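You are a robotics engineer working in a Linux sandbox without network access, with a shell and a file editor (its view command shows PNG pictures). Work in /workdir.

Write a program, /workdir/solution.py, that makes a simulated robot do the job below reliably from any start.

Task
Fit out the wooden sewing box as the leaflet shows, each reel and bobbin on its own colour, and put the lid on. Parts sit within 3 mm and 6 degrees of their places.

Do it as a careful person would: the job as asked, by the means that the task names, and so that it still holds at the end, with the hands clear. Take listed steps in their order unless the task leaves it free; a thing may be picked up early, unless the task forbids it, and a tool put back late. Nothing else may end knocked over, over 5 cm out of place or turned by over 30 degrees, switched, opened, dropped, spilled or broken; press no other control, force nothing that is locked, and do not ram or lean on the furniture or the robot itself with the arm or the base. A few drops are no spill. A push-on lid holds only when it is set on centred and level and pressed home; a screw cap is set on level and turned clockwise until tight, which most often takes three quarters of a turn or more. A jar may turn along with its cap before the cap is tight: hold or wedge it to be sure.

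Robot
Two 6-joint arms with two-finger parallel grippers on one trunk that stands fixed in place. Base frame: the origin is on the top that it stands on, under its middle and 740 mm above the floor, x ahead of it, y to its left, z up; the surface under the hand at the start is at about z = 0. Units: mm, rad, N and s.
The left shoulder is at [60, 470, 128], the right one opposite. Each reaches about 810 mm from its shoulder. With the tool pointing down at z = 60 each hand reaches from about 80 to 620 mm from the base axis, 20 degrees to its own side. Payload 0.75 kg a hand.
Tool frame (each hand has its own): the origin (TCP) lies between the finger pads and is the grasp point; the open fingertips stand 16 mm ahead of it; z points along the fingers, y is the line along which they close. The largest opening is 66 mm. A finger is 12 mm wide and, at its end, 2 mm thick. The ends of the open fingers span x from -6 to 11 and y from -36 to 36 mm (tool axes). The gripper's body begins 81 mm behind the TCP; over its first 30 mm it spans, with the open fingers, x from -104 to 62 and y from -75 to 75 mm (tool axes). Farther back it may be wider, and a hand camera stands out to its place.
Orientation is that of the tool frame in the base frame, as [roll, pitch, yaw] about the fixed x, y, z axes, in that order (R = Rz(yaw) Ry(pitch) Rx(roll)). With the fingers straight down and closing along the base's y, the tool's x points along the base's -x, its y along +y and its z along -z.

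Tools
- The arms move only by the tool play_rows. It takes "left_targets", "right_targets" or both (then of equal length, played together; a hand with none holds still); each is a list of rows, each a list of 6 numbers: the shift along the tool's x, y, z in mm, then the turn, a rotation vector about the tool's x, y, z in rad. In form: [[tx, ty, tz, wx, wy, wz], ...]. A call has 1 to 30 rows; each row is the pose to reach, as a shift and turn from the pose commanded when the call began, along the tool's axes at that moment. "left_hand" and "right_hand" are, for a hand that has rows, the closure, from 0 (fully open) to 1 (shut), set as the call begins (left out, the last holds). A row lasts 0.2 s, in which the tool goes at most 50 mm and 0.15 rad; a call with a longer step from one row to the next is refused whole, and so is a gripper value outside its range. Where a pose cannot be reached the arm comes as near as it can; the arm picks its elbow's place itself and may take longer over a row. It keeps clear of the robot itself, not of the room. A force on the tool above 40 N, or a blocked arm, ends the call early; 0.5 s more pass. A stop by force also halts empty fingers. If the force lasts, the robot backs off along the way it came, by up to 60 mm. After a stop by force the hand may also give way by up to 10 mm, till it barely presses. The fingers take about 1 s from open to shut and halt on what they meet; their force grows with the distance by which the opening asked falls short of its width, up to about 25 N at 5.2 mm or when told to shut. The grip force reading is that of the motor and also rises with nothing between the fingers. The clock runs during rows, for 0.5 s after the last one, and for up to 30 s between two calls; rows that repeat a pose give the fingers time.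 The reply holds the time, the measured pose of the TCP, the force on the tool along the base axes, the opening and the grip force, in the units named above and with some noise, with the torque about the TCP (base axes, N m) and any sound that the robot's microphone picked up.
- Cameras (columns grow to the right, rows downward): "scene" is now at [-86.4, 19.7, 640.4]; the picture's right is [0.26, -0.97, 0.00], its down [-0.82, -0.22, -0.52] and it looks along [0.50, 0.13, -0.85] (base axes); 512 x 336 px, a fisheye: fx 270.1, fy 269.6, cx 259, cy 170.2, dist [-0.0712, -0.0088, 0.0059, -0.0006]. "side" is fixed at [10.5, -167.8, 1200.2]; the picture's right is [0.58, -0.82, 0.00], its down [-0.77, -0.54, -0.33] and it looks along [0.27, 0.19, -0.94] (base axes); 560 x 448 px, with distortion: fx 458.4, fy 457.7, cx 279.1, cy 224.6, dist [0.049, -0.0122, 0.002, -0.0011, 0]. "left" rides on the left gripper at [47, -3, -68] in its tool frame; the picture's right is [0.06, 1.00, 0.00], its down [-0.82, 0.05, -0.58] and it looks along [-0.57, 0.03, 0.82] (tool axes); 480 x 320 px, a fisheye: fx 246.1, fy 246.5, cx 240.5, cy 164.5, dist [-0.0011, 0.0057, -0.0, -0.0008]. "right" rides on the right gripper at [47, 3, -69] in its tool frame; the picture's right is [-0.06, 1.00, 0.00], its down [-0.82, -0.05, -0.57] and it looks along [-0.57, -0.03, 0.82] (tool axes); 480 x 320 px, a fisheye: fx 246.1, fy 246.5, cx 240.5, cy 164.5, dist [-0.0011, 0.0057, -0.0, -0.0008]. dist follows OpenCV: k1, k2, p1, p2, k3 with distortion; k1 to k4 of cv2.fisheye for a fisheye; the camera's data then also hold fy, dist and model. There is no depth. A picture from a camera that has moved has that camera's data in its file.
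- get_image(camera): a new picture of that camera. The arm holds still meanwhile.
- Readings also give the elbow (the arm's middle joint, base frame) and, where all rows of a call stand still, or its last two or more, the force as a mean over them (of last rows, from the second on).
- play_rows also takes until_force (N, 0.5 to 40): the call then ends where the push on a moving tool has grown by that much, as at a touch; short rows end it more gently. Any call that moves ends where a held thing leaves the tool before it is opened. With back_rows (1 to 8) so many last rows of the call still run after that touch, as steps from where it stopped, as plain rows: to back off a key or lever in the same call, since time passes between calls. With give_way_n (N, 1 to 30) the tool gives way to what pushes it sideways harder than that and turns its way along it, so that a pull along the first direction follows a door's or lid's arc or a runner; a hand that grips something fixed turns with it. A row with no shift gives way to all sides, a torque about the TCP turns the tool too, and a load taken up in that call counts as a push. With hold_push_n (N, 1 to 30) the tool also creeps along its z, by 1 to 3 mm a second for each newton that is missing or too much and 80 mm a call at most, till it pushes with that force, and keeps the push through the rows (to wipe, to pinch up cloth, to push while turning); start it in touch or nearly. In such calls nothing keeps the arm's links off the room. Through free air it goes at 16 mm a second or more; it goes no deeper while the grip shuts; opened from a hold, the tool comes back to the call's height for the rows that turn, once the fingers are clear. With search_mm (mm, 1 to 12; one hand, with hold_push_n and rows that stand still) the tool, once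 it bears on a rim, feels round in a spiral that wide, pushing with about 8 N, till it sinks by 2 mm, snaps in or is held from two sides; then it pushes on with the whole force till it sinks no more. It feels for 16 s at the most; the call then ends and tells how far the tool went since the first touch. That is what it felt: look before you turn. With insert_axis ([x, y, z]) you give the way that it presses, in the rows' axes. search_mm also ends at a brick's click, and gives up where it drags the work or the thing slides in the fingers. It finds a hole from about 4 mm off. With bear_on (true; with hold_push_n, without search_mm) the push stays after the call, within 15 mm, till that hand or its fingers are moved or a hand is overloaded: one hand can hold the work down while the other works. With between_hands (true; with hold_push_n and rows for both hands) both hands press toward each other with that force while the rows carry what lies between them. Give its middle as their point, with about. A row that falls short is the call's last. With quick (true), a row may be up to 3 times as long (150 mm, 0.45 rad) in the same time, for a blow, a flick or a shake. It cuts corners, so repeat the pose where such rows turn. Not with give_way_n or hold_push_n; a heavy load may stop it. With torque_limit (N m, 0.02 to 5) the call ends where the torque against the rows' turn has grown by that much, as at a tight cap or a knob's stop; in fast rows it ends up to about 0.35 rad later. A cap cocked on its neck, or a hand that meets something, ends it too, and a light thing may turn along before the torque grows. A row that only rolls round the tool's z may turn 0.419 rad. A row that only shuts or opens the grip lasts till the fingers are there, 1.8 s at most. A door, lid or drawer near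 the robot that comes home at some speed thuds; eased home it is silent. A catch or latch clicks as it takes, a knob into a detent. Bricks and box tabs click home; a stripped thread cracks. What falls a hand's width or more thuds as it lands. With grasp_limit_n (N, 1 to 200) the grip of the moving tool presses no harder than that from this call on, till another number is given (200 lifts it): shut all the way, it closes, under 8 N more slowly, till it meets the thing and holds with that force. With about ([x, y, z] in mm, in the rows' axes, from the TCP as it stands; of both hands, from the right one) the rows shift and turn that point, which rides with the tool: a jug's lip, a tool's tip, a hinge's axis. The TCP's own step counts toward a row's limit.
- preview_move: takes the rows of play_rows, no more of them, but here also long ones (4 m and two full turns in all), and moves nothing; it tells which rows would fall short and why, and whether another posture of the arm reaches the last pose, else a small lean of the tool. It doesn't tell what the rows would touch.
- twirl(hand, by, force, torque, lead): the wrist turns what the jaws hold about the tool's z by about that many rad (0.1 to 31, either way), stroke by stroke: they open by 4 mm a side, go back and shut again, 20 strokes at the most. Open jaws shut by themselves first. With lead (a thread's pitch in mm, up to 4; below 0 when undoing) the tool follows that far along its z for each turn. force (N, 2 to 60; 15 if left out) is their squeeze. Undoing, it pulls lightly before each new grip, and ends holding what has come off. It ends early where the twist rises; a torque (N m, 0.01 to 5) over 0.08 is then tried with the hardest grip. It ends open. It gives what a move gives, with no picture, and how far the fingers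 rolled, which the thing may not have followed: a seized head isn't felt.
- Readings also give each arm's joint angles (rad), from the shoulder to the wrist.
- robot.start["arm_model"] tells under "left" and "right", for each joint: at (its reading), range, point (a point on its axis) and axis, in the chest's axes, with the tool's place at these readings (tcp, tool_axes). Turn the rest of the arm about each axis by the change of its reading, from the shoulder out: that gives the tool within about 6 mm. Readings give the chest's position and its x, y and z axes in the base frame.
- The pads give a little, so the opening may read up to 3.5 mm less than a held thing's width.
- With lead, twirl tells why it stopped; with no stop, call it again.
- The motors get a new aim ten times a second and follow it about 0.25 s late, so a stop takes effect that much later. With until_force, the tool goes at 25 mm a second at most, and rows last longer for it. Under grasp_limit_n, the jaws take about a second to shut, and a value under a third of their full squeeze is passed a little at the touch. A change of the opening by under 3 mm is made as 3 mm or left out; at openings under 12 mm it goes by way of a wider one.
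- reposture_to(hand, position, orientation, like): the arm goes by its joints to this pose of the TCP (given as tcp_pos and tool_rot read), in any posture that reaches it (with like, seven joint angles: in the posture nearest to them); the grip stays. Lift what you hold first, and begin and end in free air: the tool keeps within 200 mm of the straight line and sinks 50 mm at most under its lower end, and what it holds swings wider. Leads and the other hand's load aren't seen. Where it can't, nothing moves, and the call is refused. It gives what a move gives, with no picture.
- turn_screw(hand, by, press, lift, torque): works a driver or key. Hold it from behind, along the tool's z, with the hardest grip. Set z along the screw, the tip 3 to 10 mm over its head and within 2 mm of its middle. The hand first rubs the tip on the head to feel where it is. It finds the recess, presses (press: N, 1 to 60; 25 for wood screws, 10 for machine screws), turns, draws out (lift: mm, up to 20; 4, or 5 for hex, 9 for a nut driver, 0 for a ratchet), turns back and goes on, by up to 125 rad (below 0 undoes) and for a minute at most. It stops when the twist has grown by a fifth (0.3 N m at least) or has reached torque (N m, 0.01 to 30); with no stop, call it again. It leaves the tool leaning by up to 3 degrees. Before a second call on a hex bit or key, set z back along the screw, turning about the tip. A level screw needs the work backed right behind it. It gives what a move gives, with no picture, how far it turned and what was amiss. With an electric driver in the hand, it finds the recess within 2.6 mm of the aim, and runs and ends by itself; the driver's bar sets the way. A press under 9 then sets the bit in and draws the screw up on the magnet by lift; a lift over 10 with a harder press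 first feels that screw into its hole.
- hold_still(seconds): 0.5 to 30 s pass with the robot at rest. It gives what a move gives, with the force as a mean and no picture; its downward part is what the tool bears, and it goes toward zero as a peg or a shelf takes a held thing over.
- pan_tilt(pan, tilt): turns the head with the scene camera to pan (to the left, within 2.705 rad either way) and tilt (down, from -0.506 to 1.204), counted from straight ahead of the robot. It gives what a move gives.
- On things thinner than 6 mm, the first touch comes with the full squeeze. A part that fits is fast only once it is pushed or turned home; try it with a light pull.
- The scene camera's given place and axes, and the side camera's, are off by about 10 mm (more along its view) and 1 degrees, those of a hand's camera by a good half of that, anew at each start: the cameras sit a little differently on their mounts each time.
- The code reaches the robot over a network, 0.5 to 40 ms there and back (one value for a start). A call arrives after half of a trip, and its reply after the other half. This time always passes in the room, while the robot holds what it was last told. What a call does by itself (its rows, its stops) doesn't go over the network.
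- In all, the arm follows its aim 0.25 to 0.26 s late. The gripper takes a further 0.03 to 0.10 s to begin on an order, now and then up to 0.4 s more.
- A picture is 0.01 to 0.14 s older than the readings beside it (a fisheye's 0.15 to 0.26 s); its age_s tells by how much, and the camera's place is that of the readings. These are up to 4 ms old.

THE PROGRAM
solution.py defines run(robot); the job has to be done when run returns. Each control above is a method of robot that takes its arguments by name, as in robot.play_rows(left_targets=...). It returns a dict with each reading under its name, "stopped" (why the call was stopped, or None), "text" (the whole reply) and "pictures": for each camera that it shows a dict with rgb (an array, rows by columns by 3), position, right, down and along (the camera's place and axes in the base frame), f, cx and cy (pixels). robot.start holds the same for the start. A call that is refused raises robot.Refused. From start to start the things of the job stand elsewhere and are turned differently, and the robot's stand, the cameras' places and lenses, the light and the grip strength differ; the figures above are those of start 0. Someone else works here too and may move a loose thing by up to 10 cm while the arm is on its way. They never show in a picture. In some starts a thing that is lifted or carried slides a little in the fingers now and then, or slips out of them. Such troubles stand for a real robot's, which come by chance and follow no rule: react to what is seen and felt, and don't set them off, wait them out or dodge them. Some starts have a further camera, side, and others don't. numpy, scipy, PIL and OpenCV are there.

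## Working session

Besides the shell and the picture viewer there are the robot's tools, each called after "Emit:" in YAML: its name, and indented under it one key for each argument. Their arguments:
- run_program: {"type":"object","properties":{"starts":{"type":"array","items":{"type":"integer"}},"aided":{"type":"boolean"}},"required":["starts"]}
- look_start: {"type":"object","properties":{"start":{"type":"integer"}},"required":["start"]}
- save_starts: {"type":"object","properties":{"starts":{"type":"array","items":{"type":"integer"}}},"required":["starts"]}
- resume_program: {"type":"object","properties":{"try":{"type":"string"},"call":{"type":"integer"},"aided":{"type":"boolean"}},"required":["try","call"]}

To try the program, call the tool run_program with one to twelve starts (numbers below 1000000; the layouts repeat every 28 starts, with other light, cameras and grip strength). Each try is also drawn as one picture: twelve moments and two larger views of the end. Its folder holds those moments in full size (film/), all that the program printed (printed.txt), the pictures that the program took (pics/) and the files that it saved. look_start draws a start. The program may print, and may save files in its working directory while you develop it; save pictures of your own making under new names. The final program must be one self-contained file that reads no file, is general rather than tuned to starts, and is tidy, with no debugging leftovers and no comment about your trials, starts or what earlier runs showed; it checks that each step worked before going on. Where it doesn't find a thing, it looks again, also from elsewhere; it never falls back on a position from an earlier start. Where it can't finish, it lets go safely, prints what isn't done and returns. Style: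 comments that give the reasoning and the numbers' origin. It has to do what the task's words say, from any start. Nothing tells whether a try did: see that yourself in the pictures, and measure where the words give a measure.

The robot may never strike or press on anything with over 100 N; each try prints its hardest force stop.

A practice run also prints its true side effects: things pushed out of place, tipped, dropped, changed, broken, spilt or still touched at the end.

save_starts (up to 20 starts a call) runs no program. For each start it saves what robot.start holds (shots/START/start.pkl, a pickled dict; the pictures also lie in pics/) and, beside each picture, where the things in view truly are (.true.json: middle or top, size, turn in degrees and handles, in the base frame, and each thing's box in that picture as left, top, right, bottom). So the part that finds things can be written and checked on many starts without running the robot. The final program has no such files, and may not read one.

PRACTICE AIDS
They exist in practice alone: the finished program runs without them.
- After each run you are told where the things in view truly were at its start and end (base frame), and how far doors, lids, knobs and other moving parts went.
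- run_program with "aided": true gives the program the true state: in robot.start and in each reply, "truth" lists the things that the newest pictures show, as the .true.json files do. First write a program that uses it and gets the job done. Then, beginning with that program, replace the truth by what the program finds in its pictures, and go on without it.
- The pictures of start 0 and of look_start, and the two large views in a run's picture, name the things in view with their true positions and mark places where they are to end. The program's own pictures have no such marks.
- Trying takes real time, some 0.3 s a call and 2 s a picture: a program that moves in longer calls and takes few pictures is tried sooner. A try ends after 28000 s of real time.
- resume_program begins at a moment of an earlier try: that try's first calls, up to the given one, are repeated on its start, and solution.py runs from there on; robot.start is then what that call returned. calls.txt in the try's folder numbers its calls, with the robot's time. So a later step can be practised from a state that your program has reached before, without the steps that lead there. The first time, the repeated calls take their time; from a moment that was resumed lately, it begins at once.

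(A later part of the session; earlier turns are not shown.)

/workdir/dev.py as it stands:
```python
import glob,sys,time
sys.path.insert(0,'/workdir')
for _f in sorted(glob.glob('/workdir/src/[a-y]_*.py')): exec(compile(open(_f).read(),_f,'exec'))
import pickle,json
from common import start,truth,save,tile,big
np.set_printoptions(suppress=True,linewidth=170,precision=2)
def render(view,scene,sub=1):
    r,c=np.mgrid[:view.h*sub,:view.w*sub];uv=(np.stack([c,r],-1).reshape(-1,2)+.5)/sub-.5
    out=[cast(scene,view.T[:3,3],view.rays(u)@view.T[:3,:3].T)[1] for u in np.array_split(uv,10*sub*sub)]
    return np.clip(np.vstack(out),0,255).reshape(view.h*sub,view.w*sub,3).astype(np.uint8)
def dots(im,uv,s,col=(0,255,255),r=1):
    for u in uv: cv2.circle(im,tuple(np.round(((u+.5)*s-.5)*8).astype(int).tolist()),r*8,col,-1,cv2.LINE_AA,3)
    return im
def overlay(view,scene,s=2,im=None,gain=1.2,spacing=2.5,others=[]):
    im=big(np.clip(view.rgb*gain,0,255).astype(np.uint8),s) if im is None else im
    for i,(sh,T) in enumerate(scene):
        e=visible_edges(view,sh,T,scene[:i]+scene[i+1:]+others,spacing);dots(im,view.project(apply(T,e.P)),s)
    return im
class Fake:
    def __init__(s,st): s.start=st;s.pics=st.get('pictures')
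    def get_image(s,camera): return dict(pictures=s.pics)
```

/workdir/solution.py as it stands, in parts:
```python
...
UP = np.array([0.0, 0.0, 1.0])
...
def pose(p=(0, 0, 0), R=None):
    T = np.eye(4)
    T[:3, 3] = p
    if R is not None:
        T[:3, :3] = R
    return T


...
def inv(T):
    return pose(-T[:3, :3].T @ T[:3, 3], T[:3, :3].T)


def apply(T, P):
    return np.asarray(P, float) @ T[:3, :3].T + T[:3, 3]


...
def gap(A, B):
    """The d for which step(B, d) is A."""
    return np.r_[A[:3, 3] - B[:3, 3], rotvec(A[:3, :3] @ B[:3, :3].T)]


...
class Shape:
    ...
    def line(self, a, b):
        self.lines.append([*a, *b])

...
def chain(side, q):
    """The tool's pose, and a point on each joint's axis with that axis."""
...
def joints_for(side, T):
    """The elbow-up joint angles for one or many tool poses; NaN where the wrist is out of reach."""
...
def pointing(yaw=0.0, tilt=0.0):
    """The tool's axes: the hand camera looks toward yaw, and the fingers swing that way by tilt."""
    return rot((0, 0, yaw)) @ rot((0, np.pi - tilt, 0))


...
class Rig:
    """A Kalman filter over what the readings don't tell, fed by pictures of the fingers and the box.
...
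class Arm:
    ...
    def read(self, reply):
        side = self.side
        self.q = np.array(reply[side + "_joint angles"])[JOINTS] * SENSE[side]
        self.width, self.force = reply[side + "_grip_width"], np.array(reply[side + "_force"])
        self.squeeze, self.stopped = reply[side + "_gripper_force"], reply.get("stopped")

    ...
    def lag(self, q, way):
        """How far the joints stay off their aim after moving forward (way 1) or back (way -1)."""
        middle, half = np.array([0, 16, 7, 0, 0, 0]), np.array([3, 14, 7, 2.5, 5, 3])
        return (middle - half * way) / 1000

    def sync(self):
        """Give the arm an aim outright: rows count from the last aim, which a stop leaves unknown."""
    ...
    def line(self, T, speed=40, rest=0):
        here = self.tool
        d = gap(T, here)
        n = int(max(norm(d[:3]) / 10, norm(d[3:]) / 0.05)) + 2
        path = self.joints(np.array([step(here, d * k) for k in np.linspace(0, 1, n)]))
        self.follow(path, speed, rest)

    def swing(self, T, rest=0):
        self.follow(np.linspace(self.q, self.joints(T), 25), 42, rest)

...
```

Emit:
run_program:
  starts: [0,3,22]
  aided: true

```text
start 0: the program crashed; ended at 80 s after 55 calls; force stops 3, the hardest at 47 N; side effects: sewing box is still touched; picture: runs/009_start0/film.png
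truly, at the start (base frame, mm): wooden sewing box middle [238.0, 85.0, 34.0], turned -5.0 degrees; long divider middle [296.0, -140.0, 30.0], turned -13.0 degrees; short divider middle [303.0, -109.0, 30.0], turned -13.0 degrees; short divider middle [310.0, -78.0, 30.0], turned -13.0 degrees; red cotton reel middle [151.0, 360.0, 22.0], turned -7.0 degrees; red plastic bobbin middle [354.0, 265.0, 21.0], turned -90.0 degrees; blue cotton reel middle [444.0, 389.0, 30.0], turned 32.0 degrees; blue plastic bobbin middle [354.0, 445.0, 21.0], turned -90.0 degrees; green cotton reel middle [229.0, 552.0, 22.0], turned -65.0 degrees; green plastic bobbin middle [354.0, 385.0, 21.0], turned -90.0 degrees; yellow cotton reel middle [560.0, 431.0, 22.0], turned 176.0 degrees; yellow plastic bobbin middle [354.0, 325.0, 21.0], turned -90.0 degrees; pincushion middle [282.0, 443.0, 26.0], turned -90.0 degrees; round tape measure middle [471.0, -34.0, 11.0], turned 32.0 degrees; silver thimble middle [292.0, 556.0, 11.0], turned -156.0 degrees; needle case middle [440.0, 257.0, 33.0], turned 51.0 degrees
truly, at the end (base frame, mm): wooden sewing box middle [310.0, 104.0, 34.0], turned 33.0 degrees; long divider middle [301.0, -147.0, 30.0], turned -14.0 degrees; short divider middle [308.0, -116.0, 30.0], turned -14.0 degrees; short divider middle [316.0, -85.0, 30.0], turned -14.0 degrees; red cotton reel middle [151.0, 360.0, 22.0], turned -7.0 degrees; red plastic bobbin middle [347.0, 295.0, 21.0], turned -89.0 degrees; blue cotton reel middle [434.0, 420.0, 30.0], turned 34.0 degrees; blue plastic bobbin middle [343.0, 475.0, 21.0], turned -89.0 degrees; green cotton reel middle [229.0, 552.0, 22.0], turned -65.0 degrees; green plastic bobbin middle [344.0, 415.0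, 21.0], turned -89.0 degrees; yellow cotton reel middle [560.0, 431.0, 22.0], turned 176.0 degrees; yellow plastic bobbin middle [346.0, 355.0, 21.0], turned -89.0 degrees; pincushion middle [271.0, 470.0, 26.0], turned -89.0 degrees; round tape measure middle [471.0, -34.0, 11.0], turned 32.0 degrees; silver thimble middle [292.0, 556.0, 11.0], turned -156.0 degrees; needle case middle [433.0, 289.0, 33.0], turned 52.0 degrees
0.95
1.0
left (1799, np.float64(0.85), np.float64(1.2)) [-0.05  0.01 -0.03]
left (1863, np.float64(0.88), np.float64(3.8)) [-0.12 -0.63  0.13]
left (1870, np.float64(0.84), np.float64(2.1)) [ 0.08  0.11 -0.29]
left (1466, np.float64(0.78), np.float64(3.1)) [-0.12  0.28 -0.06]
left (1781, np.float64(0.85), np.float64(6.9)) [ 0.08 -0.74 -0.06]
left (1632, np.float64(0.85), np.float64(1.8)) [-0.14 -0.36 -0.12]
left (1683, np.float64(0.84), np.float64(2.5)) [-0.13 -0.24 -0.17]
left (1637, np.float64(0.83), np.float64(8.9)) [-0.39 -0.56  0.09]
left (1072, np.float64(0.84), np.float64(4.1)) [ 0.15 -0.31 -0.21]
left (959, np.float64(0.75), np.float64(2.8)) [-0.26  0.08 -0.02]
left (686, np.float64(0.68), np.float64(40.2)) [0.11 0.1  0.59]
left None [0. 0. 0.]
left None [0. 0. 0.]
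left None [0. 0. 0.]
Traceback (most recent call last):
  File "solution.py", line 783, in run
    for da,el,dist in((0,8,135),(0,40,140),(.7,50,150),(-.7,35,140)): look(a,p,az+da,el*DEG,dist,n)
                                                                      ~~~~^^^^^^^^^^^^^^^^^^^^^^^^^
  File "solution.py", line 765, in look
    if go(a,T): return snap(a,tag)
       ~~^^^^^
  File "solution.py", line 759, in go
    if z-T[2,3]>=1: a.line(T,rest=rest)
                    ~~~~~~^^^^^^^^^^^^^
  File "solution.py", line 664, in line
    self.follow(path, speed, rest)
    ~~~~~~~~~~~^^^^^^^^^^^^^^^^^^^
  File "solution.py", line 657, in follow
    self.play(aims[1:] + aims[-1:] * rest)
    ~~~~~~~~~^^^^^^^^^^^^^^^^^^^^^^^^^^^^^
  File "solution.py", line 636, in play
    self.read(self.robot.play_rows(**{self.side + "_targets": rows}, **options))
              ~~~~~~~~~~~~~~~~~~~~^^^^^^^^^^^^^^^^^^^^^^^^^^^^^^^^^^^^^^^^^^^^^
Refused: row 8 steps farther than a row can; nothing moved

start 3: the program ran to its end; ended at 236 s after 164 calls; force stops 0; side effects: none; picture: runs/009_start3/film.png
truly, at the start (base frame, mm): wooden sewing box middle [286.0, -12.0, 34.0], turned -87.0 degrees; long divider middle [327.0, -264.0, 30.0], turned -8.0 degrees; short divider middle [332.0, -233.0, 30.0], turned -8.0 degrees; short divider middle [336.0, -201.0, 30.0], turned -8.0 degrees; red cotton reel middle [209.0, 469.0, 22.0], turned 5.0 degrees; red plastic bobbin middle [354.0, 215.0, 21.0], turned -90.0 degrees; blue cotton reel middle [109.0, 115.0, 22.0], turned -70.0 degrees; blue plastic bobbin middle [354.0, 395.0, 21.0], turned -90.0 degrees; green cotton reel middle [604.0, 291.0, 22.0], turned 30.0 degrees; green plastic bobbin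 middle [354.0, 335.0, 21.0], turned -90.0 degrees; yellow cotton reel middle [490.0, 356.0, 22.0], turned -84.0 degrees; yellow plastic bobbin middle [354.0, 275.0, 21.0], turned -90.0 degrees; pincushion middle [57.0, 198.0, 18.0], turned -68.0 degrees; round tape measure middle [272.0, 184.0, 19.0], turned 103.0 degrees; silver thimble middle [382.0, 153.0, 9.0], turned -29.0 degrees; needle case middle [181.0, 374.0, 25.0], turned -39.0 degrees
truly, at the end (base frame, mm): wooden sewing box middle [286.0, -12.0, 34.0], turned -87.0 degrees; long divider middle [327.0, -264.0, 30.0], turned -8.0 degrees; short divider middle [332.0, -233.0, 30.0], turned -8.0 degrees; short divider middle [336.0, -201.0, 30.0], turned -8.0 degrees; red cotton reel middle [209.0, 469.0, 22.0], turned 5.0 degrees; red plastic bobbin middle [354.0, 215.0, 21.0], turned -90.0 degrees; blue cotton reel middle [109.0, 115.0, 22.0], turned -70.0 degrees; blue plastic bobbin middle [354.0, 395.0, 21.0], turned -90.0 degrees; green cotton reel middle [604.0, 291.0, 22.0], turned 30.0 degrees; green plastic bobbin middle [354.0, 335.0, 21.0], turned -90.0 degrees; yellow cotton reel middle [490.0, 356.0, 22.0], turned -84.0 degrees; yellow plastic bobbin middle [354.0, 275.0, 21.0], turned -90.0 degrees; pincushion middle [57.0, 198.0, 18.0], turned -68.0 degrees; round tape measure middle [272.0, 184.0, 19.0], turned 103.0 degrees; silver thimble middle [382.0, 153.0, 9.0], turned -29.0 degrees; needle case middle [181.0, 374.0, 25.0], turned -39.0 degrees
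0.98
1.0
left (1811, np.float64(0.82), np.float64(0.5)) [ 0.02  0.01 -0.  ]
left (1896, np.float64(0.84), np.float64(1.6)) [-0.07 -0.13 -0.06]
left (1795, np.float64(0.86), np.float64(1.7)) [ 0.02 -0.07  0.33]
left (1388, np.float64(0.84), np.float64(2.3)) [ 0.03  0.15 -0.08]
left (1774, np.float64(0.84), np.float64(1.2)) [ 0.05 -0.09 -0.23]
left (1759, np.float64(0.87), np.float64(1.8)) [-0.14 -0.03 -0.29]
left (1859, np.float64(0.84), np.float64(1.6)) [-0.07 -0.29  0.08]
left (1701, np.float64(0.81), np.float64(3.0)) [ 0.18  0.13 -0.31]
right (1751, np.float64(0.84), np.float64(2.4)) [-0.08 -0.07 -0.08]
right (1857, np.float64(0.86), np.float64(1.2)) [-0.13 -0.06 -0.08]
right (1858, np.float64(0.83), np.float64(3.4)) [-0.03  0.64  0.08]
right (1421, np.float64(0.84), np.float64(3.0)) [-0.07 -0.04  0.09]
right (1692, np.float64(0.86), np.float64(0.8)) [0.08 0.25 0.03]
right (1750, np.float64(0.85), np.float64(1.9)) [ 0.34 -0.01 -0.05]
right (1674, np.float64(0.89), np.float64(1.3)) [ 0.19  0.03 -0.17]
right (1432, np.float64(0.9), np.float64(3.8)) [-0.02  0.01 -0.17]
[11.68 -0.65 12.11 -2.75 11.76  1.6 ] [  8.27  -1.5    1.3   -0.91 -27.81 -24.3 ] [0.22 0.01 0.33] [ -0.31  -0.18  -0.45 286.88 -10.23  -1.51]

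start 22: the program ran to its end; ended at 223 s after 158 calls; force stops 0; side effects: none; picture: runs/009_start22/film.png
truly, at the start (base frame, mm): wooden sewing box middle [320.0, -35.0, 34.0], turned -12.0 degrees; long divider middle [360.0, -257.0, 30.0], turned 1.0 degrees; short divider middle [359.0, -225.0, 30.0], turned 1.0 degrees; short divider middle [358.0, -194.0, 30.0], turned 1.0 degrees; red cotton reel middle [455.0, 152.0, 14.0], turned -134.0 degrees; red plastic bobbin middle [354.0, 215.0, 21.0], turned -90.0 degrees; blue cotton reel middle [141.0, 309.0, 22.0], turned -176.0 degrees; blue plastic bobbin middle [354.0, 395.0, 21.0], turned -90.0 degrees; green cotton reel middle [187.0, 174.0, 22.0], turned -96.0 degrees; green plastic bobbin middle [354.0, 335.0, 21.0], turned -90.0 degrees; yellow cotton reel middle [546.0, 409.0, 22.0], turned 56.0 degrees; yellow plastic bobbin middle [354.0, 275.0, 21.0], turned -90.0 degrees; pincushion middle [230.0, 488.0, 18.0], turned -115.0 degrees; round tape measure middle [298.0, 231.0, 19.0], turned -96.0 degrees; silver thimble middle [342.0, 151.0, 11.0], turned -42.0 degrees; needle case middle [548.0, 314.0, 25.0], turned 67.0 degrees
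truly, at the end (base frame, mm): wooden sewing box middle [320.0, -35.0, 34.0], turned -12.0 degrees; long divider middle [360.0, -257.0, 30.0], turned 1.0 degrees; short divider middle [359.0, -225.0, 30.0], turned 1.0 degrees; short divider middle [358.0, -194.0, 30.0], turned 1.0 degrees; red cotton reel middle [455.0, 152.0, 14.0], turned -134.0 degrees; red plastic bobbin middle [354.0, 215.0, 21.0], turned -90.0 degrees; blue cotton reel middle [141.0, 309.0, 22.0], turned -176.0 degrees; blue plastic bobbin middle [354.0, 395.0, 21.0], turned -90.0 degrees; green cotton reel middle [187.0, 174.0, 22.0], turned -96.0 degrees; green plastic bobbin middle [354.0, 335.0, 21.0], turned -90.0 degrees; yellow cotton reel middle [546.0, 409.0, 22.0], turned 56.0 degrees; yellow plastic bobbin middle [354.0, 275.0, 21.0], turned -90.0 degrees; pincushion middle [230.0, 488.0, 18.0], turned -115.0 degrees; round tape measure middle [298.0, 231.0, 19.0], turned -96.0 degrees; silver thimble middle [342.0, 151.0, 11.0], turned -42.0 degrees; needle case middle [548.0, 314.0, 25.0], turned 67.0 degrees
0.98
0.92
left (1783, np.float64(0.83), np.float64(7.0)) [ 0.05  0.05 -0.02]
left (1855, np.float64(0.87), np.float64(3.3)) [-0.16 -0.24  0.06]
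left (1853, np.float64(0.82), np.float64(3.6)) [ 0.32  0.   -0.37]
left (1317, np.float64(0.8), np.float64(1.9)) [-0.02  0.09 -0.01]
unreachable [310.88 -17.28 168.13] [-1.11   nan   nan   nan   nan   nan]
unreachable [289.09 -52.07 175.26] [-1.16   nan   nan   nan   nan   nan]
unreachable [351.86 -19.76 175.26] [-1.07   nan   nan   nan   nan   nan]
left (1584, np.float64(0.84), np.float64(2.4)) [-0.17 -0.33  0.09]
right (1881, np.float64(0.88), np.float64(17.7)) [ 0.14 -0.12 -0.02]
right (1839, np.float64(0.86), np.float64(3.5)) [-0.1   0.15 -0.15]
right (1707, np.float64(0.88), np.float64(2.8)) [0.13 0.07 0.42]
right (1433, np.float64(0.88), np.float64(27.4)) [ 0.12 -0.13 -0.04]
right (1755, np.float64(0.89), np.float64(17.2)) [ 0.5  -0.32  0.09]
right (1833, np.float64(0.86), np.float64(7.7)) [ 0.38 -0.33 -0.37]
right (1816, np.float64(0.84), np.float64(15.5)) [ 0.58 -0.28  0.42]
right (1717, np.float64(0.84), np.float64(12.7)) [-0.5   0.09 -0.38]
[  7.04  -3.65   4.35 -49.47  10.   -78.41] [-12.75  -9.     4.58   9.17  51.81 -85.59] [0.17 2.36 0.31] [  0.51  -2.06  -1.54 313.3  -38.57  -0.22]
```

```bash
cd /workdir && sed -n '36,56p' runs/009_start0/calls.txt | cut -c1-220; ls runs/009_start0
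```

```text
36 53.0 s get_image
37 54.3 s play_rows
38 55.4 s play_rows
39 57.0 s play_rows
40 57.0 s get_image
41 58.6 s play_rows
42 62.4 s play_rows
43 63.5 s play_rows
44 63.5 s get_image
45 65.3 s play_rows
46 69.2 s play_rows
47 71.9 s play_rows
48 72.0 s get_image
49 73.6 s play_rows
50 75.5 s play_rows
51 76.8 s play_rows
52 76.8 s get_image
53 78.7 s play_rows
54 80.2 s play_rows
calls.txt
film
film.png
pics
printed.txt
solution.py
```

View /workdir/runs/009_start0/film.png

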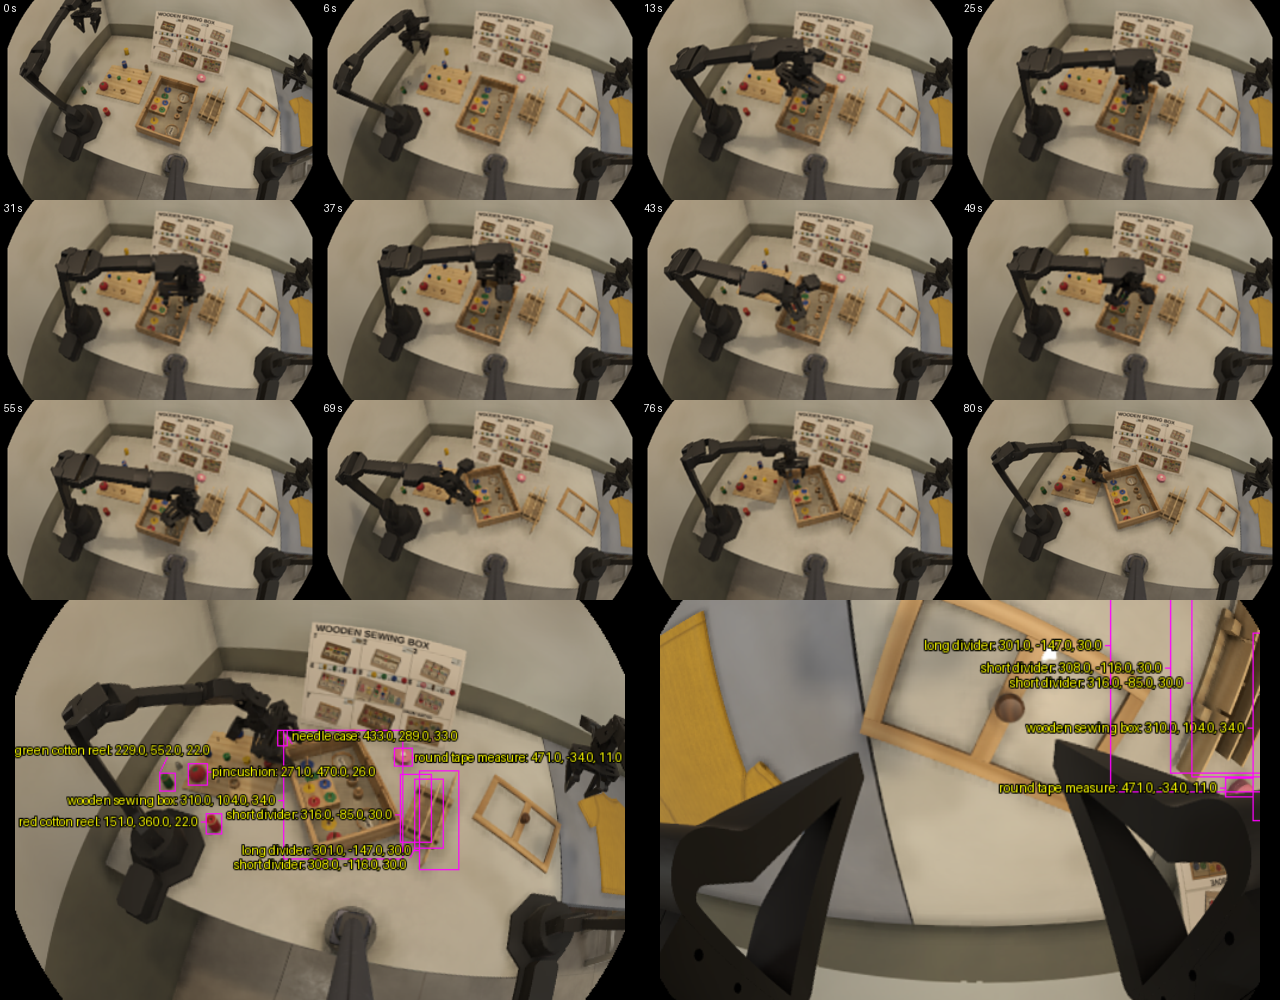

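```bash
cd /workdir && cat > exp2.py <<'E'
import re
exec_=None
def run(robot):
    rig=Rig();L=Arm(robot,rig,'left');L.sync()
    L.swing(pose((250,200,200),pointing(-1)))
    def prev(Ts):
        back=inv(chain('left',L.aim)[0])
        return robot.preview_move(left_targets=[gap(back@T,np.eye(4)).tolist() for T in Ts])
    for z in(130,):
      for yaw in(-1.57,-2.5,0,1.2):
        for tag,ps in(('fromleft',[(10,300-10*i,z) for i in range(30)]),('front',[(300-10*i,20,z) for i in range(30)])):
            o=prev([pose(p,pointing(yaw)) for p in ps]);print(z,yaw,tag,o['text'][:330].replace('\n',' '))
    L.swing(pose((200,120,140),pointing(-2.4)),rest=2);print((L.q-L.aim)*1e3)
    for x in(160,130,100,70):
        T=pose((x,80,140),pointing(-2.4));back=inv(chain('left',L.aim)[0]);q=joints_for('left',T)
        rows=[gap(back@chain('left',a)[0],np.eye(4)).tolist() for a in np.linspace(L.aim,q,5)[1:]]
        o=robot.play_rows(left_targets=rows);L.read(o);L.aim=q;print(x,np.round((L.q-L.aim)*1e3),o['stopped'],[k for k in o if k not in robot.start],[l for l in o['text'].split('\n') if not re.match('(left|right)_|chest|head|time',l)])
    L.line(pose((250,150,200),pointing(-2.4)),rest=2);print((L.q-L.aim)*1e3)
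    t=robot.hold_still(seconds=.5)['time_s'];L.sync();print((L.q-L.aim)*1e3,robot.hold_still(seconds=.5)['time_s']-t)
E
cat src/[a-y]_*.py exp2.py > solution.py
cat > tmp/k4.py <<'E'
from dev import *
def grav(side,q):
    F,P,A=chain(side,q)
    C=[(P[1]+P[2])/2,(P[2]+P[4])/2,P[4]+(F[:3,3]-P[4])*.25,apply(F,[-15,0,-100])];m=[.8,.75,.3,.7];first=[1,2,4,5]
    return np.array([sum(mm*9.81e-3*np.cross(c-P[j],-UP)@A[j] for c,mm,f in zip(C,m,first) if j<=f) for j in range(6)])
for s in(3,22):
  D=pickle.load(open(f'runs/009_start{s}/log.pkl','rb'))
  for side in('left','right'):
    M=[m for m in D['mov'] if m[0]==side]
    Q=np.array([m[1] for m in M]);lag=np.array([m[1]-m[2] for m in M])*1e3;W=np.array([m[3] for m in M]);g=np.array([grav(side,q) for q in Q])
    for j in range(6):
        out=[]
        for w in(1,-1):
            k=W[:,j]==w;A=np.c_[np.ones(k.sum()),g[k,j]] if j in(1,2,4) else np.ones((k.sum(),1));c=np.linalg.lstsq(A,lag[k,j],rcond=None)[0];out.append(f'w{w}: {c} sd {np.std(lag[k,j]-A@c):.1f} n{k.sum()}')
        print(s,side,j,out,np.ptp(g[:,j]).round(1),g[:,j].mean().round(1))
E
./py tmp/k4.py
```

```text
3 left 0 ['w1: [-1.57] sd 2.4 n29', 'w-1: [3.81] sd 3.0 n32'] 0.0 0.0
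3 left 1 ['w1: [-7.54  1.69] sd 3.2 n29', 'w-1: [19.46  2.71] sd 4.3 n32'] 6.0 6.2
3 left 2 ['w1: [ 1.06 -0.73] sd 5.7 n33', 'w-1: [-21.92   7.69] sd 7.2 n28'] 0.4 4.1
3 left 3 ['w1: [-1.78] sd 3.1 n30', 'w-1: [3.] sd 3.0 n31'] 0.5 0.1
3 left 4 ['w1: [-0.46 -7.45] sd 5.7 n26', 'w-1: [ 5.9 -2.6] sd 4.5 n35'] 0.5 0.2
3 left 5 ['w1: [-1.07] sd 4.3 n30', 'w-1: [5.79] sd 3.9 n31'] 0.0 0.0
3 right 0 ['w1: [-0.87] sd 2.3 n30', 'w-1: [3.77] sd 2.5 n31'] 0.0 0.0
3 right 1 ['w1: [-5.7   1.22] sd 2.9 n29', 'w-1: [16.37  3.3 ] sd 4.7 n32'] 7.9 5.9
3 right 2 ['w1: [34.24 -8.61] sd 5.2 n38', 'w-1: [49.7  -8.84] sd 3.4 n23'] 0.5 4.1
3 right 3 ['w1: [-3.17] sd 3.1 n29', 'w-1: [1.25] sd 3.1 n30'] 0.6 -0.1
3 right 4 ['w1: [-3.98 -6.1 ] sd 4.0 n27', 'w-1: [ 2.26 18.19] sd 4.1 n34'] 0.6 0.1
3 right 5 ['w1: [-1.28] sd 3.3 n31', 'w-1: [3.88] sd 3.5 n30'] 0.0 0.0
22 left 0 ['w1: [-2.63] sd 1.7 n33', 'w-1: [1.18] sd 1.2 n25'] 0.0 0.0
22 left 1 ['w1: [-7.75  1.44] sd 2.3 n29', 'w-1: [13.25  3.44] sd 2.6 n29'] 6.1 6.1
22 left 2 ['w1: [35.82 -8.93] sd 4.6 n33', 'w-1: [16.73  0.11] sd 2.8 n25'] 0.4 4.1
22 left 3 ['w1: [-2.13] sd 2.7 n27', 'w-1: [4.35] sd 2.5 n31'] 0.5 0.1
22 left 4 ['w1: [-4.07  5.36] sd 2.9 n24', 'w-1: [ 2.06 12.75] sd 3.7 n34'] 0.6 0.2
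22 left 5 ['w1: [-2.5] sd 3.1 n30', 'w-1: [1.13] sd 3.5 n28'] 0.0 0.0
22 right 0 ['w1: [-2.32] sd 2.2 n33', 'w-1: [2.53] sd 1.9 n28'] 0.0 0.0
22 right 1 ['w1: [-8.9   1.41] sd 1.7 n29', 'w-1: [16.35  3.41] sd 4.0 n32'] 7.9 6.0
22 right 2 ['w1: [-11.36   2.83] sd 3.8 n38', 'w-1: [-24.65   9.59] sd 2.7 n23'] 0.4 4.1
22 right 3 ['w1: [-3.47] sd 2.3 n29', 'w-1: [1.58] sd 2.9 n32'] 0.6 -0.0
22 right 4 ['w1: [-4.42 -1.94] sd 2.3 n26', 'w-1: [3.02 5.07] sd 3.8 n35'] 0.5 0.2
22 right 5 ['w1: [-3.41] sd 3.6 n34', 'w-1: [1.31] sd 3.6 n27'] 0.0 0.0
```

Emit:
run_program:
  starts: [22]
  aided: true

```text
start 22: the program ran to its end; ended at 15 s after 19 calls; force stops 0; side effects: none; picture: runs/010_start22/film.png
truly, at the start (base frame, mm): wooden sewing box middle [320.0, -35.0, 34.0], turned -12.0 degrees; long divider middle [360.0, -257.0, 30.0], turned 1.0 degrees; short divider middle [359.0, -225.0, 30.0], turned 1.0 degrees; short divider middle [358.0, -194.0, 30.0], turned 1.0 degrees; red cotton reel middle [455.0, 152.0, 14.0], turned -134.0 degrees; red plastic bobbin middle [354.0, 215.0, 21.0], turned -90.0 degrees; blue cotton reel middle [141.0, 309.0, 22.0], turned -176.0 degrees; blue plastic bobbin middle [354.0, 395.0, 21.0], turned -90.0 degrees; green cotton reel middle [187.0, 174.0, 22.0], turned -96.0 degrees; green plastic bobbin middle [354.0, 335.0, 21.0], turned -90.0 degrees; yellow cotton reel middle [546.0, 409.0, 22.0], turned 56.0 degrees; yellow plastic bobbin middle [354.0, 275.0, 21.0], turned -90.0 degrees; pincushion middle [230.0, 488.0, 18.0], turned -115.0 degrees; round tape measure middle [298.0, 231.0, 19.0], turned -96.0 degrees; silver thimble middle [342.0, 151.0, 11.0], turned -42.0 degrees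; needle case middle [548.0, 314.0, 25.0], turned 67.0 degrees
truly, at the end (base frame, mm): wooden sewing box middle [320.0, -35.0, 34.0], turned -12.0 degrees; long divider middle [360.0, -257.0, 30.0], turned 1.0 degrees; short divider middle [359.0, -225.0, 30.0], turned 1.0 degrees; short divider middle [358.0, -194.0, 30.0], turned 1.0 degrees; red cotton reel middle [455.0, 152.0, 14.0], turned -134.0 degrees; red plastic bobbin middle [354.0, 215.0, 21.0], turned -90.0 degrees; blue cotton reel middle [141.0, 309.0, 22.0], turned -176.0 degrees; blue plastic bobbin middle [354.0, 395.0, 21.0], turned -90.0 degrees; green cotton reel middle [187.0, 174.0, 22.0], turned -96.0 degrees; green plastic bobbin middle [354.0, 335.0, 21.0], turned -90.0 degrees; yellow cotton reel middle [546.0, 409.0, 22.0], turned 56.0 degrees; yellow plastic bobbin middle [354.0, 275.0, 21.0], turned -90.0 degrees; pincushion middle [230.0, 488.0, 18.0], turned -115.0 degrees; round tape measure middle [298.0, 231.0, 19.0], turned -96.0 degrees; silver thimble middle [342.0, 151.0, 11.0], turned -42.0 degrees; needle case middle [548.0, 314.0, 25.0], turned 67.0 degrees
he last pose from here)
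130 0 fromleft left hand would fall short: row 1, 2, 3, 4, 5, 6, 7, 8, 9, 10, 11, 12, 13, 14, 15, 16, 17, 18, 19, 20, 21, 22, 23, 24, 25, 26, 27, 28, 29, 30 (row 1: the arm would meet the robot's body; short by 115.0 mm and 0.419 rad; no clear posture reaches the last pose from here)
130 0 front left hand would fall short: row 15, 16, 17, 18, 19, 20, 21, 22, 23, 24, 25, 26, 27, 28, 29, 30 (row 15: the arm would meet the robot's body; short by 5.0 mm and 0.0 rad; no clear posture reaches the last pose from here)
130 1.2 fromleft left hand would fall short: row 1, 2, 3, 4, 5, 6, 7, 8, 9, 10, 11, 12, 13, 14, 15, 16, 17, 18, 19, 20, 21, 22, 23, 24, 25, 26, 27, 28, 29, 30 (row 1: the arm would meet the robot's body; short by 116.0 mm and 0.942 rad; no clear posture reaches the last pose from here)
130 1.2 front left hand would fall short: row 15, 16, 17, 18, 19, 20, 21, 22, 23, 24, 25, 26, 27, 28, 29, 30 (row 15: the arm would meet the robot's body; short by 6.0 mm and 0.0 rad; no clear posture reaches the last pose from here)
[ 1.28994968 -0.48490947 15.04374638  0.5         0.8485095  -8.71005032]
160 [ 2.  4. 16.  2. -2.  2.] None ["left joints allow a turn about the tool's z of"] ["left joints allow a turn about the tool's z of: [1.92, -4.014]"]
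130 [ 54.  25. -14.   2.   7.  54.] None ['left hand out of reach, approached as far as the arm can', "left joints allow a turn about the tool's z of"] ["left hand out of reach, approached as far as the arm can: row 2 (row 2: the arm would meet the robot's body; short by 7.0 mm and 0.0 rad)", "left joints allow a turn about the tool's z of: [1.92, -4.014]"]
100 [130.  38. -32.   2.  12. 130.] None ['left hand out of reach, approached as far as the arm can', "left joints allow a turn about the tool's z of"] ["left hand out of reach, approached as far as the arm can: row 1 (row 1: the arm would meet the robot's body; short by 7.0 mm and 0.0 rad)", "left joints allow a turn about the tool's z of: [1.92, -4.014]"]
70 [206.  45. -40.   2.  14. 206.] None ['left hand out of reach, approached as far as the arm can', "left joints allow a turn about the tool's z of"] ["left hand out of reach, approached as far as the arm can: row 1 (row 1: the arm would meet the robot's body; short by 7.0 mm and 0.0 rad)", "left joints allow a turn about the tool's z of: [1.92, -4.014]"]
[ 167.98508883  190.06774392 -199.80120325   -2.5          46.14080574
  167.98508883]
[ 0. 16.  7.  2.  0.  2.] 1.8000000000000007
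```

```bash
cd /workdir && head -12 runs/010_start22/printed.txt | cut -c1-40,150-330; cat > exp2.py <<'E'
import re,pickle
def run(robot):
    rig=Rig();L=Arm(robot,rig,'left');L.sync()
    L.swing(pose((300,250,200),pointing(-.8)));OUT=[]
    def prev(Ts):
        back=inv(chain('left',L.aim)[0])
        o=robot.preview_move(left_targets=[gap(back@T,np.eye(4)).tolist() for T in Ts])
        m=re.search(r'\(row (\d+): ([^;]*); short by ([\d.]+) mm',o['text'])
        return (int(m[1])-1,m[2],float(m[3])) if m else None
    for z,yaw,tilt in((20,-1.57,0),(20,0,0),(20,-2.8,0),(120,-1.57,0),(20,-2.6,.5),(20,-2.6,.8),(20,-1.57,.5)):
        row=[]
        for y in(-20,20,60,100,140,180,220,260,300,340):
            ps=[(300,y,120)]+[(280-12*i,y,z) for i in range(29)]
            Ts=[pose(p,pointing(yaw,tilt)) for p in ps];r=prev(Ts);OUT.append((Ts,r))
            row.append((y,None) if r is None else (y,round(ps[r[0]][0]+r[2]),r[1][-8:]))
        print(z,yaw,tilt,row)
    pickle.dump(OUT,open('log.pkl','wb'))
E
cat src/[a-y]_*.py exp2.py > solution.py
```

```text
130 -1.57 fromleft left hand would fall  28, 29, 30 (row 1: the arm would meet the robot's body; short by 114.0 mm and 0.244 rad; no clear posture reaches the last pose from here)
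130 -1.57 front left hand would fall shos body; short by 6.0 mm and 0.0 rad; no clear posture reaches the last pose from here)
130 -2.5 fromleft left hand would fall s28, 29, 30 (row 1: the arm would meet the robot's body; short by 113.0 mm and 0.611 rad; no clear posture reaches the last pose from here)
130 -2.5 front left hand would fall shor body; short by 6.0 mm and 0.0 rad; no clear posture reaches the last pose from here)
130 0 fromleft left hand would fall shor 29, 30 (row 1: the arm would meet the robot's body; short by 115.0 mm and 0.419 rad; no clear posture reaches the last pose from here)
130 0 front left hand would fall short: dy; short by 5.0 mm and 0.0 rad; no clear posture reaches the last pose from here)
130 1.2 fromleft left hand would fall sh8, 29, 30 (row 1: the arm would meet the robot's body; short by 116.0 mm and 0.942 rad; no clear posture reaches the last pose from here)
130 1.2 front left hand would fall shortbody; short by 6.0 mm and 0.0 rad; no clear posture reaches the last pose from here)
[ 1.28994968 -0.48490947 15.04374638  0.
160 [ 2.  4. 16.  2. -2.  2.] None ["lef]"]
130 [ 54.  25. -14.   2.   7.  54.] None"] ["left hand out of reach, approached as far as the arm can: row 2 (row 2: the arm would meet the robot's body; short by 7.0 mm and 0.0 rad)", "left joints allow a turn about the 
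100 [130.  38. -32.   2.  12. 130.] None"] ["left hand out of reach, approached as far as the arm can: row 1 (row 1: the arm would meet the robot's body; short by 7.0 mm and 0.0 rad)", "left joints allow a turn about the 
```

Emit:
run_program:
  starts: [22]
  aided: true

```text
start 22: the program ran to its end; ended at 4 s after 72 calls; force stops 0; side effects: none; picture: runs/011_start22/film.png
truly, at the start (base frame, mm): wooden sewing box middle [320.0, -35.0, 34.0], turned -12.0 degrees; long divider middle [360.0, -257.0, 30.0], turned 1.0 degrees; short divider middle [359.0, -225.0, 30.0], turned 1.0 degrees; short divider middle [358.0, -194.0, 30.0], turned 1.0 degrees; red cotton reel middle [455.0, 152.0, 14.0], turned -134.0 degrees; red plastic bobbin middle [354.0, 215.0, 21.0], turned -90.0 degrees; blue cotton reel middle [141.0, 309.0, 22.0], turned -176.0 degrees; blue plastic bobbin middle [354.0, 395.0, 21.0], turned -90.0 degrees; green cotton reel middle [187.0, 174.0, 22.0], turned -96.0 degrees; green plastic bobbin middle [354.0, 335.0, 21.0], turned -90.0 degrees; yellow cotton reel middle [546.0, 409.0, 22.0], turned 56.0 degrees; yellow plastic bobbin middle [354.0, 275.0, 21.0], turned -90.0 degrees; pincushion middle [230.0, 488.0, 18.0], turned -115.0 degrees; round tape measure middle [298.0, 231.0, 19.0], turned -96.0 degrees; silver thimble middle [342.0, 151.0, 11.0], turned -42.0 degrees; needle case middle [548.0, 314.0, 25.0], turned 67.0 degrees
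truly, at the end (base frame, mm): wooden sewing box middle [320.0, -35.0, 34.0], turned -12.0 degrees; long divider middle [360.0, -257.0, 30.0], turned 1.0 degrees; short divider middle [359.0, -225.0, 30.0], turned 1.0 degrees; short divider middle [358.0, -194.0, 30.0], turned 1.0 degrees; red cotton reel middle [455.0, 152.0, 14.0], turned -134.0 degrees; red plastic bobbin middle [354.0, 215.0, 21.0], turned -90.0 degrees; blue cotton reel middle [141.0, 309.0, 22.0], turned -176.0 degrees; blue plastic bobbin middle [354.0, 395.0, 21.0], turned -90.0 degrees; green cotton reel middle [187.0, 174.0, 22.0], turned -96.0 degrees; green plastic bobbin middle [354.0, 335.0, 21.0], turned -90.0 degrees; yellow cotton reel middle [546.0, 409.0, 22.0], turned 56.0 degrees; yellow plastic bobbin middle [354.0, 275.0, 21.0], turned -90.0 degrees; pincushion middle [230.0, 488.0, 18.0], turned -115.0 degrees; round tape measure middle [298.0, 231.0, 19.0], turned -96.0 degrees; silver thimble middle [342.0, 151.0, 11.0], turned -42.0 degrees; needle case middle [548.0, 314.0, 25.0], turned 67.0 degrees
20 -1.57 0 [(-20, 175, "t's body"), (20, 166, "t's body"), (60, 157, "t's body"), (100, 146, "t's body"), (140, 138, "t's body"), (180, 129, "t's body"), (220, 120, "t's body"), (260, 110, "t's body"), (300, 100, "t's body"), (340, 136, "t's body")]
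20 0 0 [(-20, 175, "t's body"), (20, 166, "t's body"), (60, 157, "t's body"), (100, 146, "t's body"), (140, 138, "t's body"), (180, 129, "t's body"), (220, 120, "t's body"), (260, 110, "t's body"), (300, 100, "t's body"), (340, 182, "t's body")]
20 -2.8 0 [(-20, 175, "t's body"), (20, 166, "t's body"), (60, 157, "t's body"), (100, 148, "t's body"), (140, 137, "t's body"), (180, 128, "t's body"), (220, 120, "t's body"), (260, 110, "t's body"), (300, 100, "t's body"), (340, 187, "t's body")]
120 -1.57 0 [(-20, 175, "t's body"), (20, 166, "t's body"), (60, 157, "t's body"), (100, 148, "t's body"), (140, 137, "t's body"), (180, 128, "t's body"), (220, 119, "t's body"), (260, 109, "t's body"), (300, 100, "t's body"), (340, 91, "t's body")]
20 -2.6 0.5 [(-20, 82, "t's body"), (20, 73, "t's body"), (60, 64, "t's body"), (100, 53, "t's body"), (140, 44, "t's body"), (180, 36, "t's body"), (220, 25, "t's body"), (260, 16, "t's body"), (300, 143, "t's body"), (340, 176, "t's body")]
20 -2.6 0.8 [(-20, 78, "t's body"), (20, 46, "t's body"), (60, 33, "t's body"), (100, 7, "t's body"), (140, -2, "t's body"), (180, -11, "t's body"), (220, -20, "t's body"), (260, 42, "t's body"), (300, 143, "t's body"), (340, 170, "t's body")]
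20 -1.57 0.5 [(-20, 152, "t's body"), (20, 143, "t's body"), (60, 135, "t's body"), (100, 124, "t's body"), (140, 115, "t's body"), (180, 106, "t's body"), (220, 97, "t's body"), (260, 88, "t's body"), (300, 163, "t's body"), (340, 222, "t's body")]
```

```bash
cd /workdir && tr -d "'" < runs/011_start22/printed.txt | sed 's/, ts body//g'
```

```text
20 -1.57 0 [(-20, 175, "ts body"), (20, 166, "ts body"), (60, 157, "ts body"), (100, 146, "ts body"), (140, 138, "ts body"), (180, 129, "ts body"), (220, 120, "ts body"), (260, 110, "ts body"), (300, 100, "ts body"), (340, 136, "ts body")]
20 0 0 [(-20, 175, "ts body"), (20, 166, "ts body"), (60, 157, "ts body"), (100, 146, "ts body"), (140, 138, "ts body"), (180, 129, "ts body"), (220, 120, "ts body"), (260, 110, "ts body"), (300, 100, "ts body"), (340, 182, "ts body")]
20 -2.8 0 [(-20, 175, "ts body"), (20, 166, "ts body"), (60, 157, "ts body"), (100, 148, "ts body"), (140, 137, "ts body"), (180, 128, "ts body"), (220, 120, "ts body"), (260, 110, "ts body"), (300, 100, "ts body"), (340, 187, "ts body")]
120 -1.57 0 [(-20, 175, "ts body"), (20, 166, "ts body"), (60, 157, "ts body"), (100, 148, "ts body"), (140, 137, "ts body"), (180, 128, "ts body"), (220, 119, "ts body"), (260, 109, "ts body"), (300, 100, "ts body"), (340, 91, "ts body")]
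20 -2.6 0.5 [(-20, 82, "ts body"), (20, 73, "ts body"), (60, 64, "ts body"), (100, 53, "ts body"), (140, 44, "ts body"), (180, 36, "ts body"), (220, 25, "ts body"), (260, 16, "ts body"), (300, 143, "ts body"), (340, 176, "ts body")]
20 -2.6 0.8 [(-20, 78, "ts body"), (20, 46, "ts body"), (60, 33, "ts body"), (100, 7, "ts body"), (140, -2, "ts body"), (180, -11, "ts body"), (220, -20, "ts body"), (260, 42, "ts body"), (300, 143, "ts body"), (340, 170, "ts body")]
20 -1.57 0.5 [(-20, 152, "ts body"), (20, 143, "ts body"), (60, 135, "ts body"), (100, 124, "ts body"), (140, 115, "ts body"), (180, 106, "ts body"), (220, 97, "ts body"), (260, 88, "ts body"), (300, 163, "ts body"), (340, 222, "ts body")]
```

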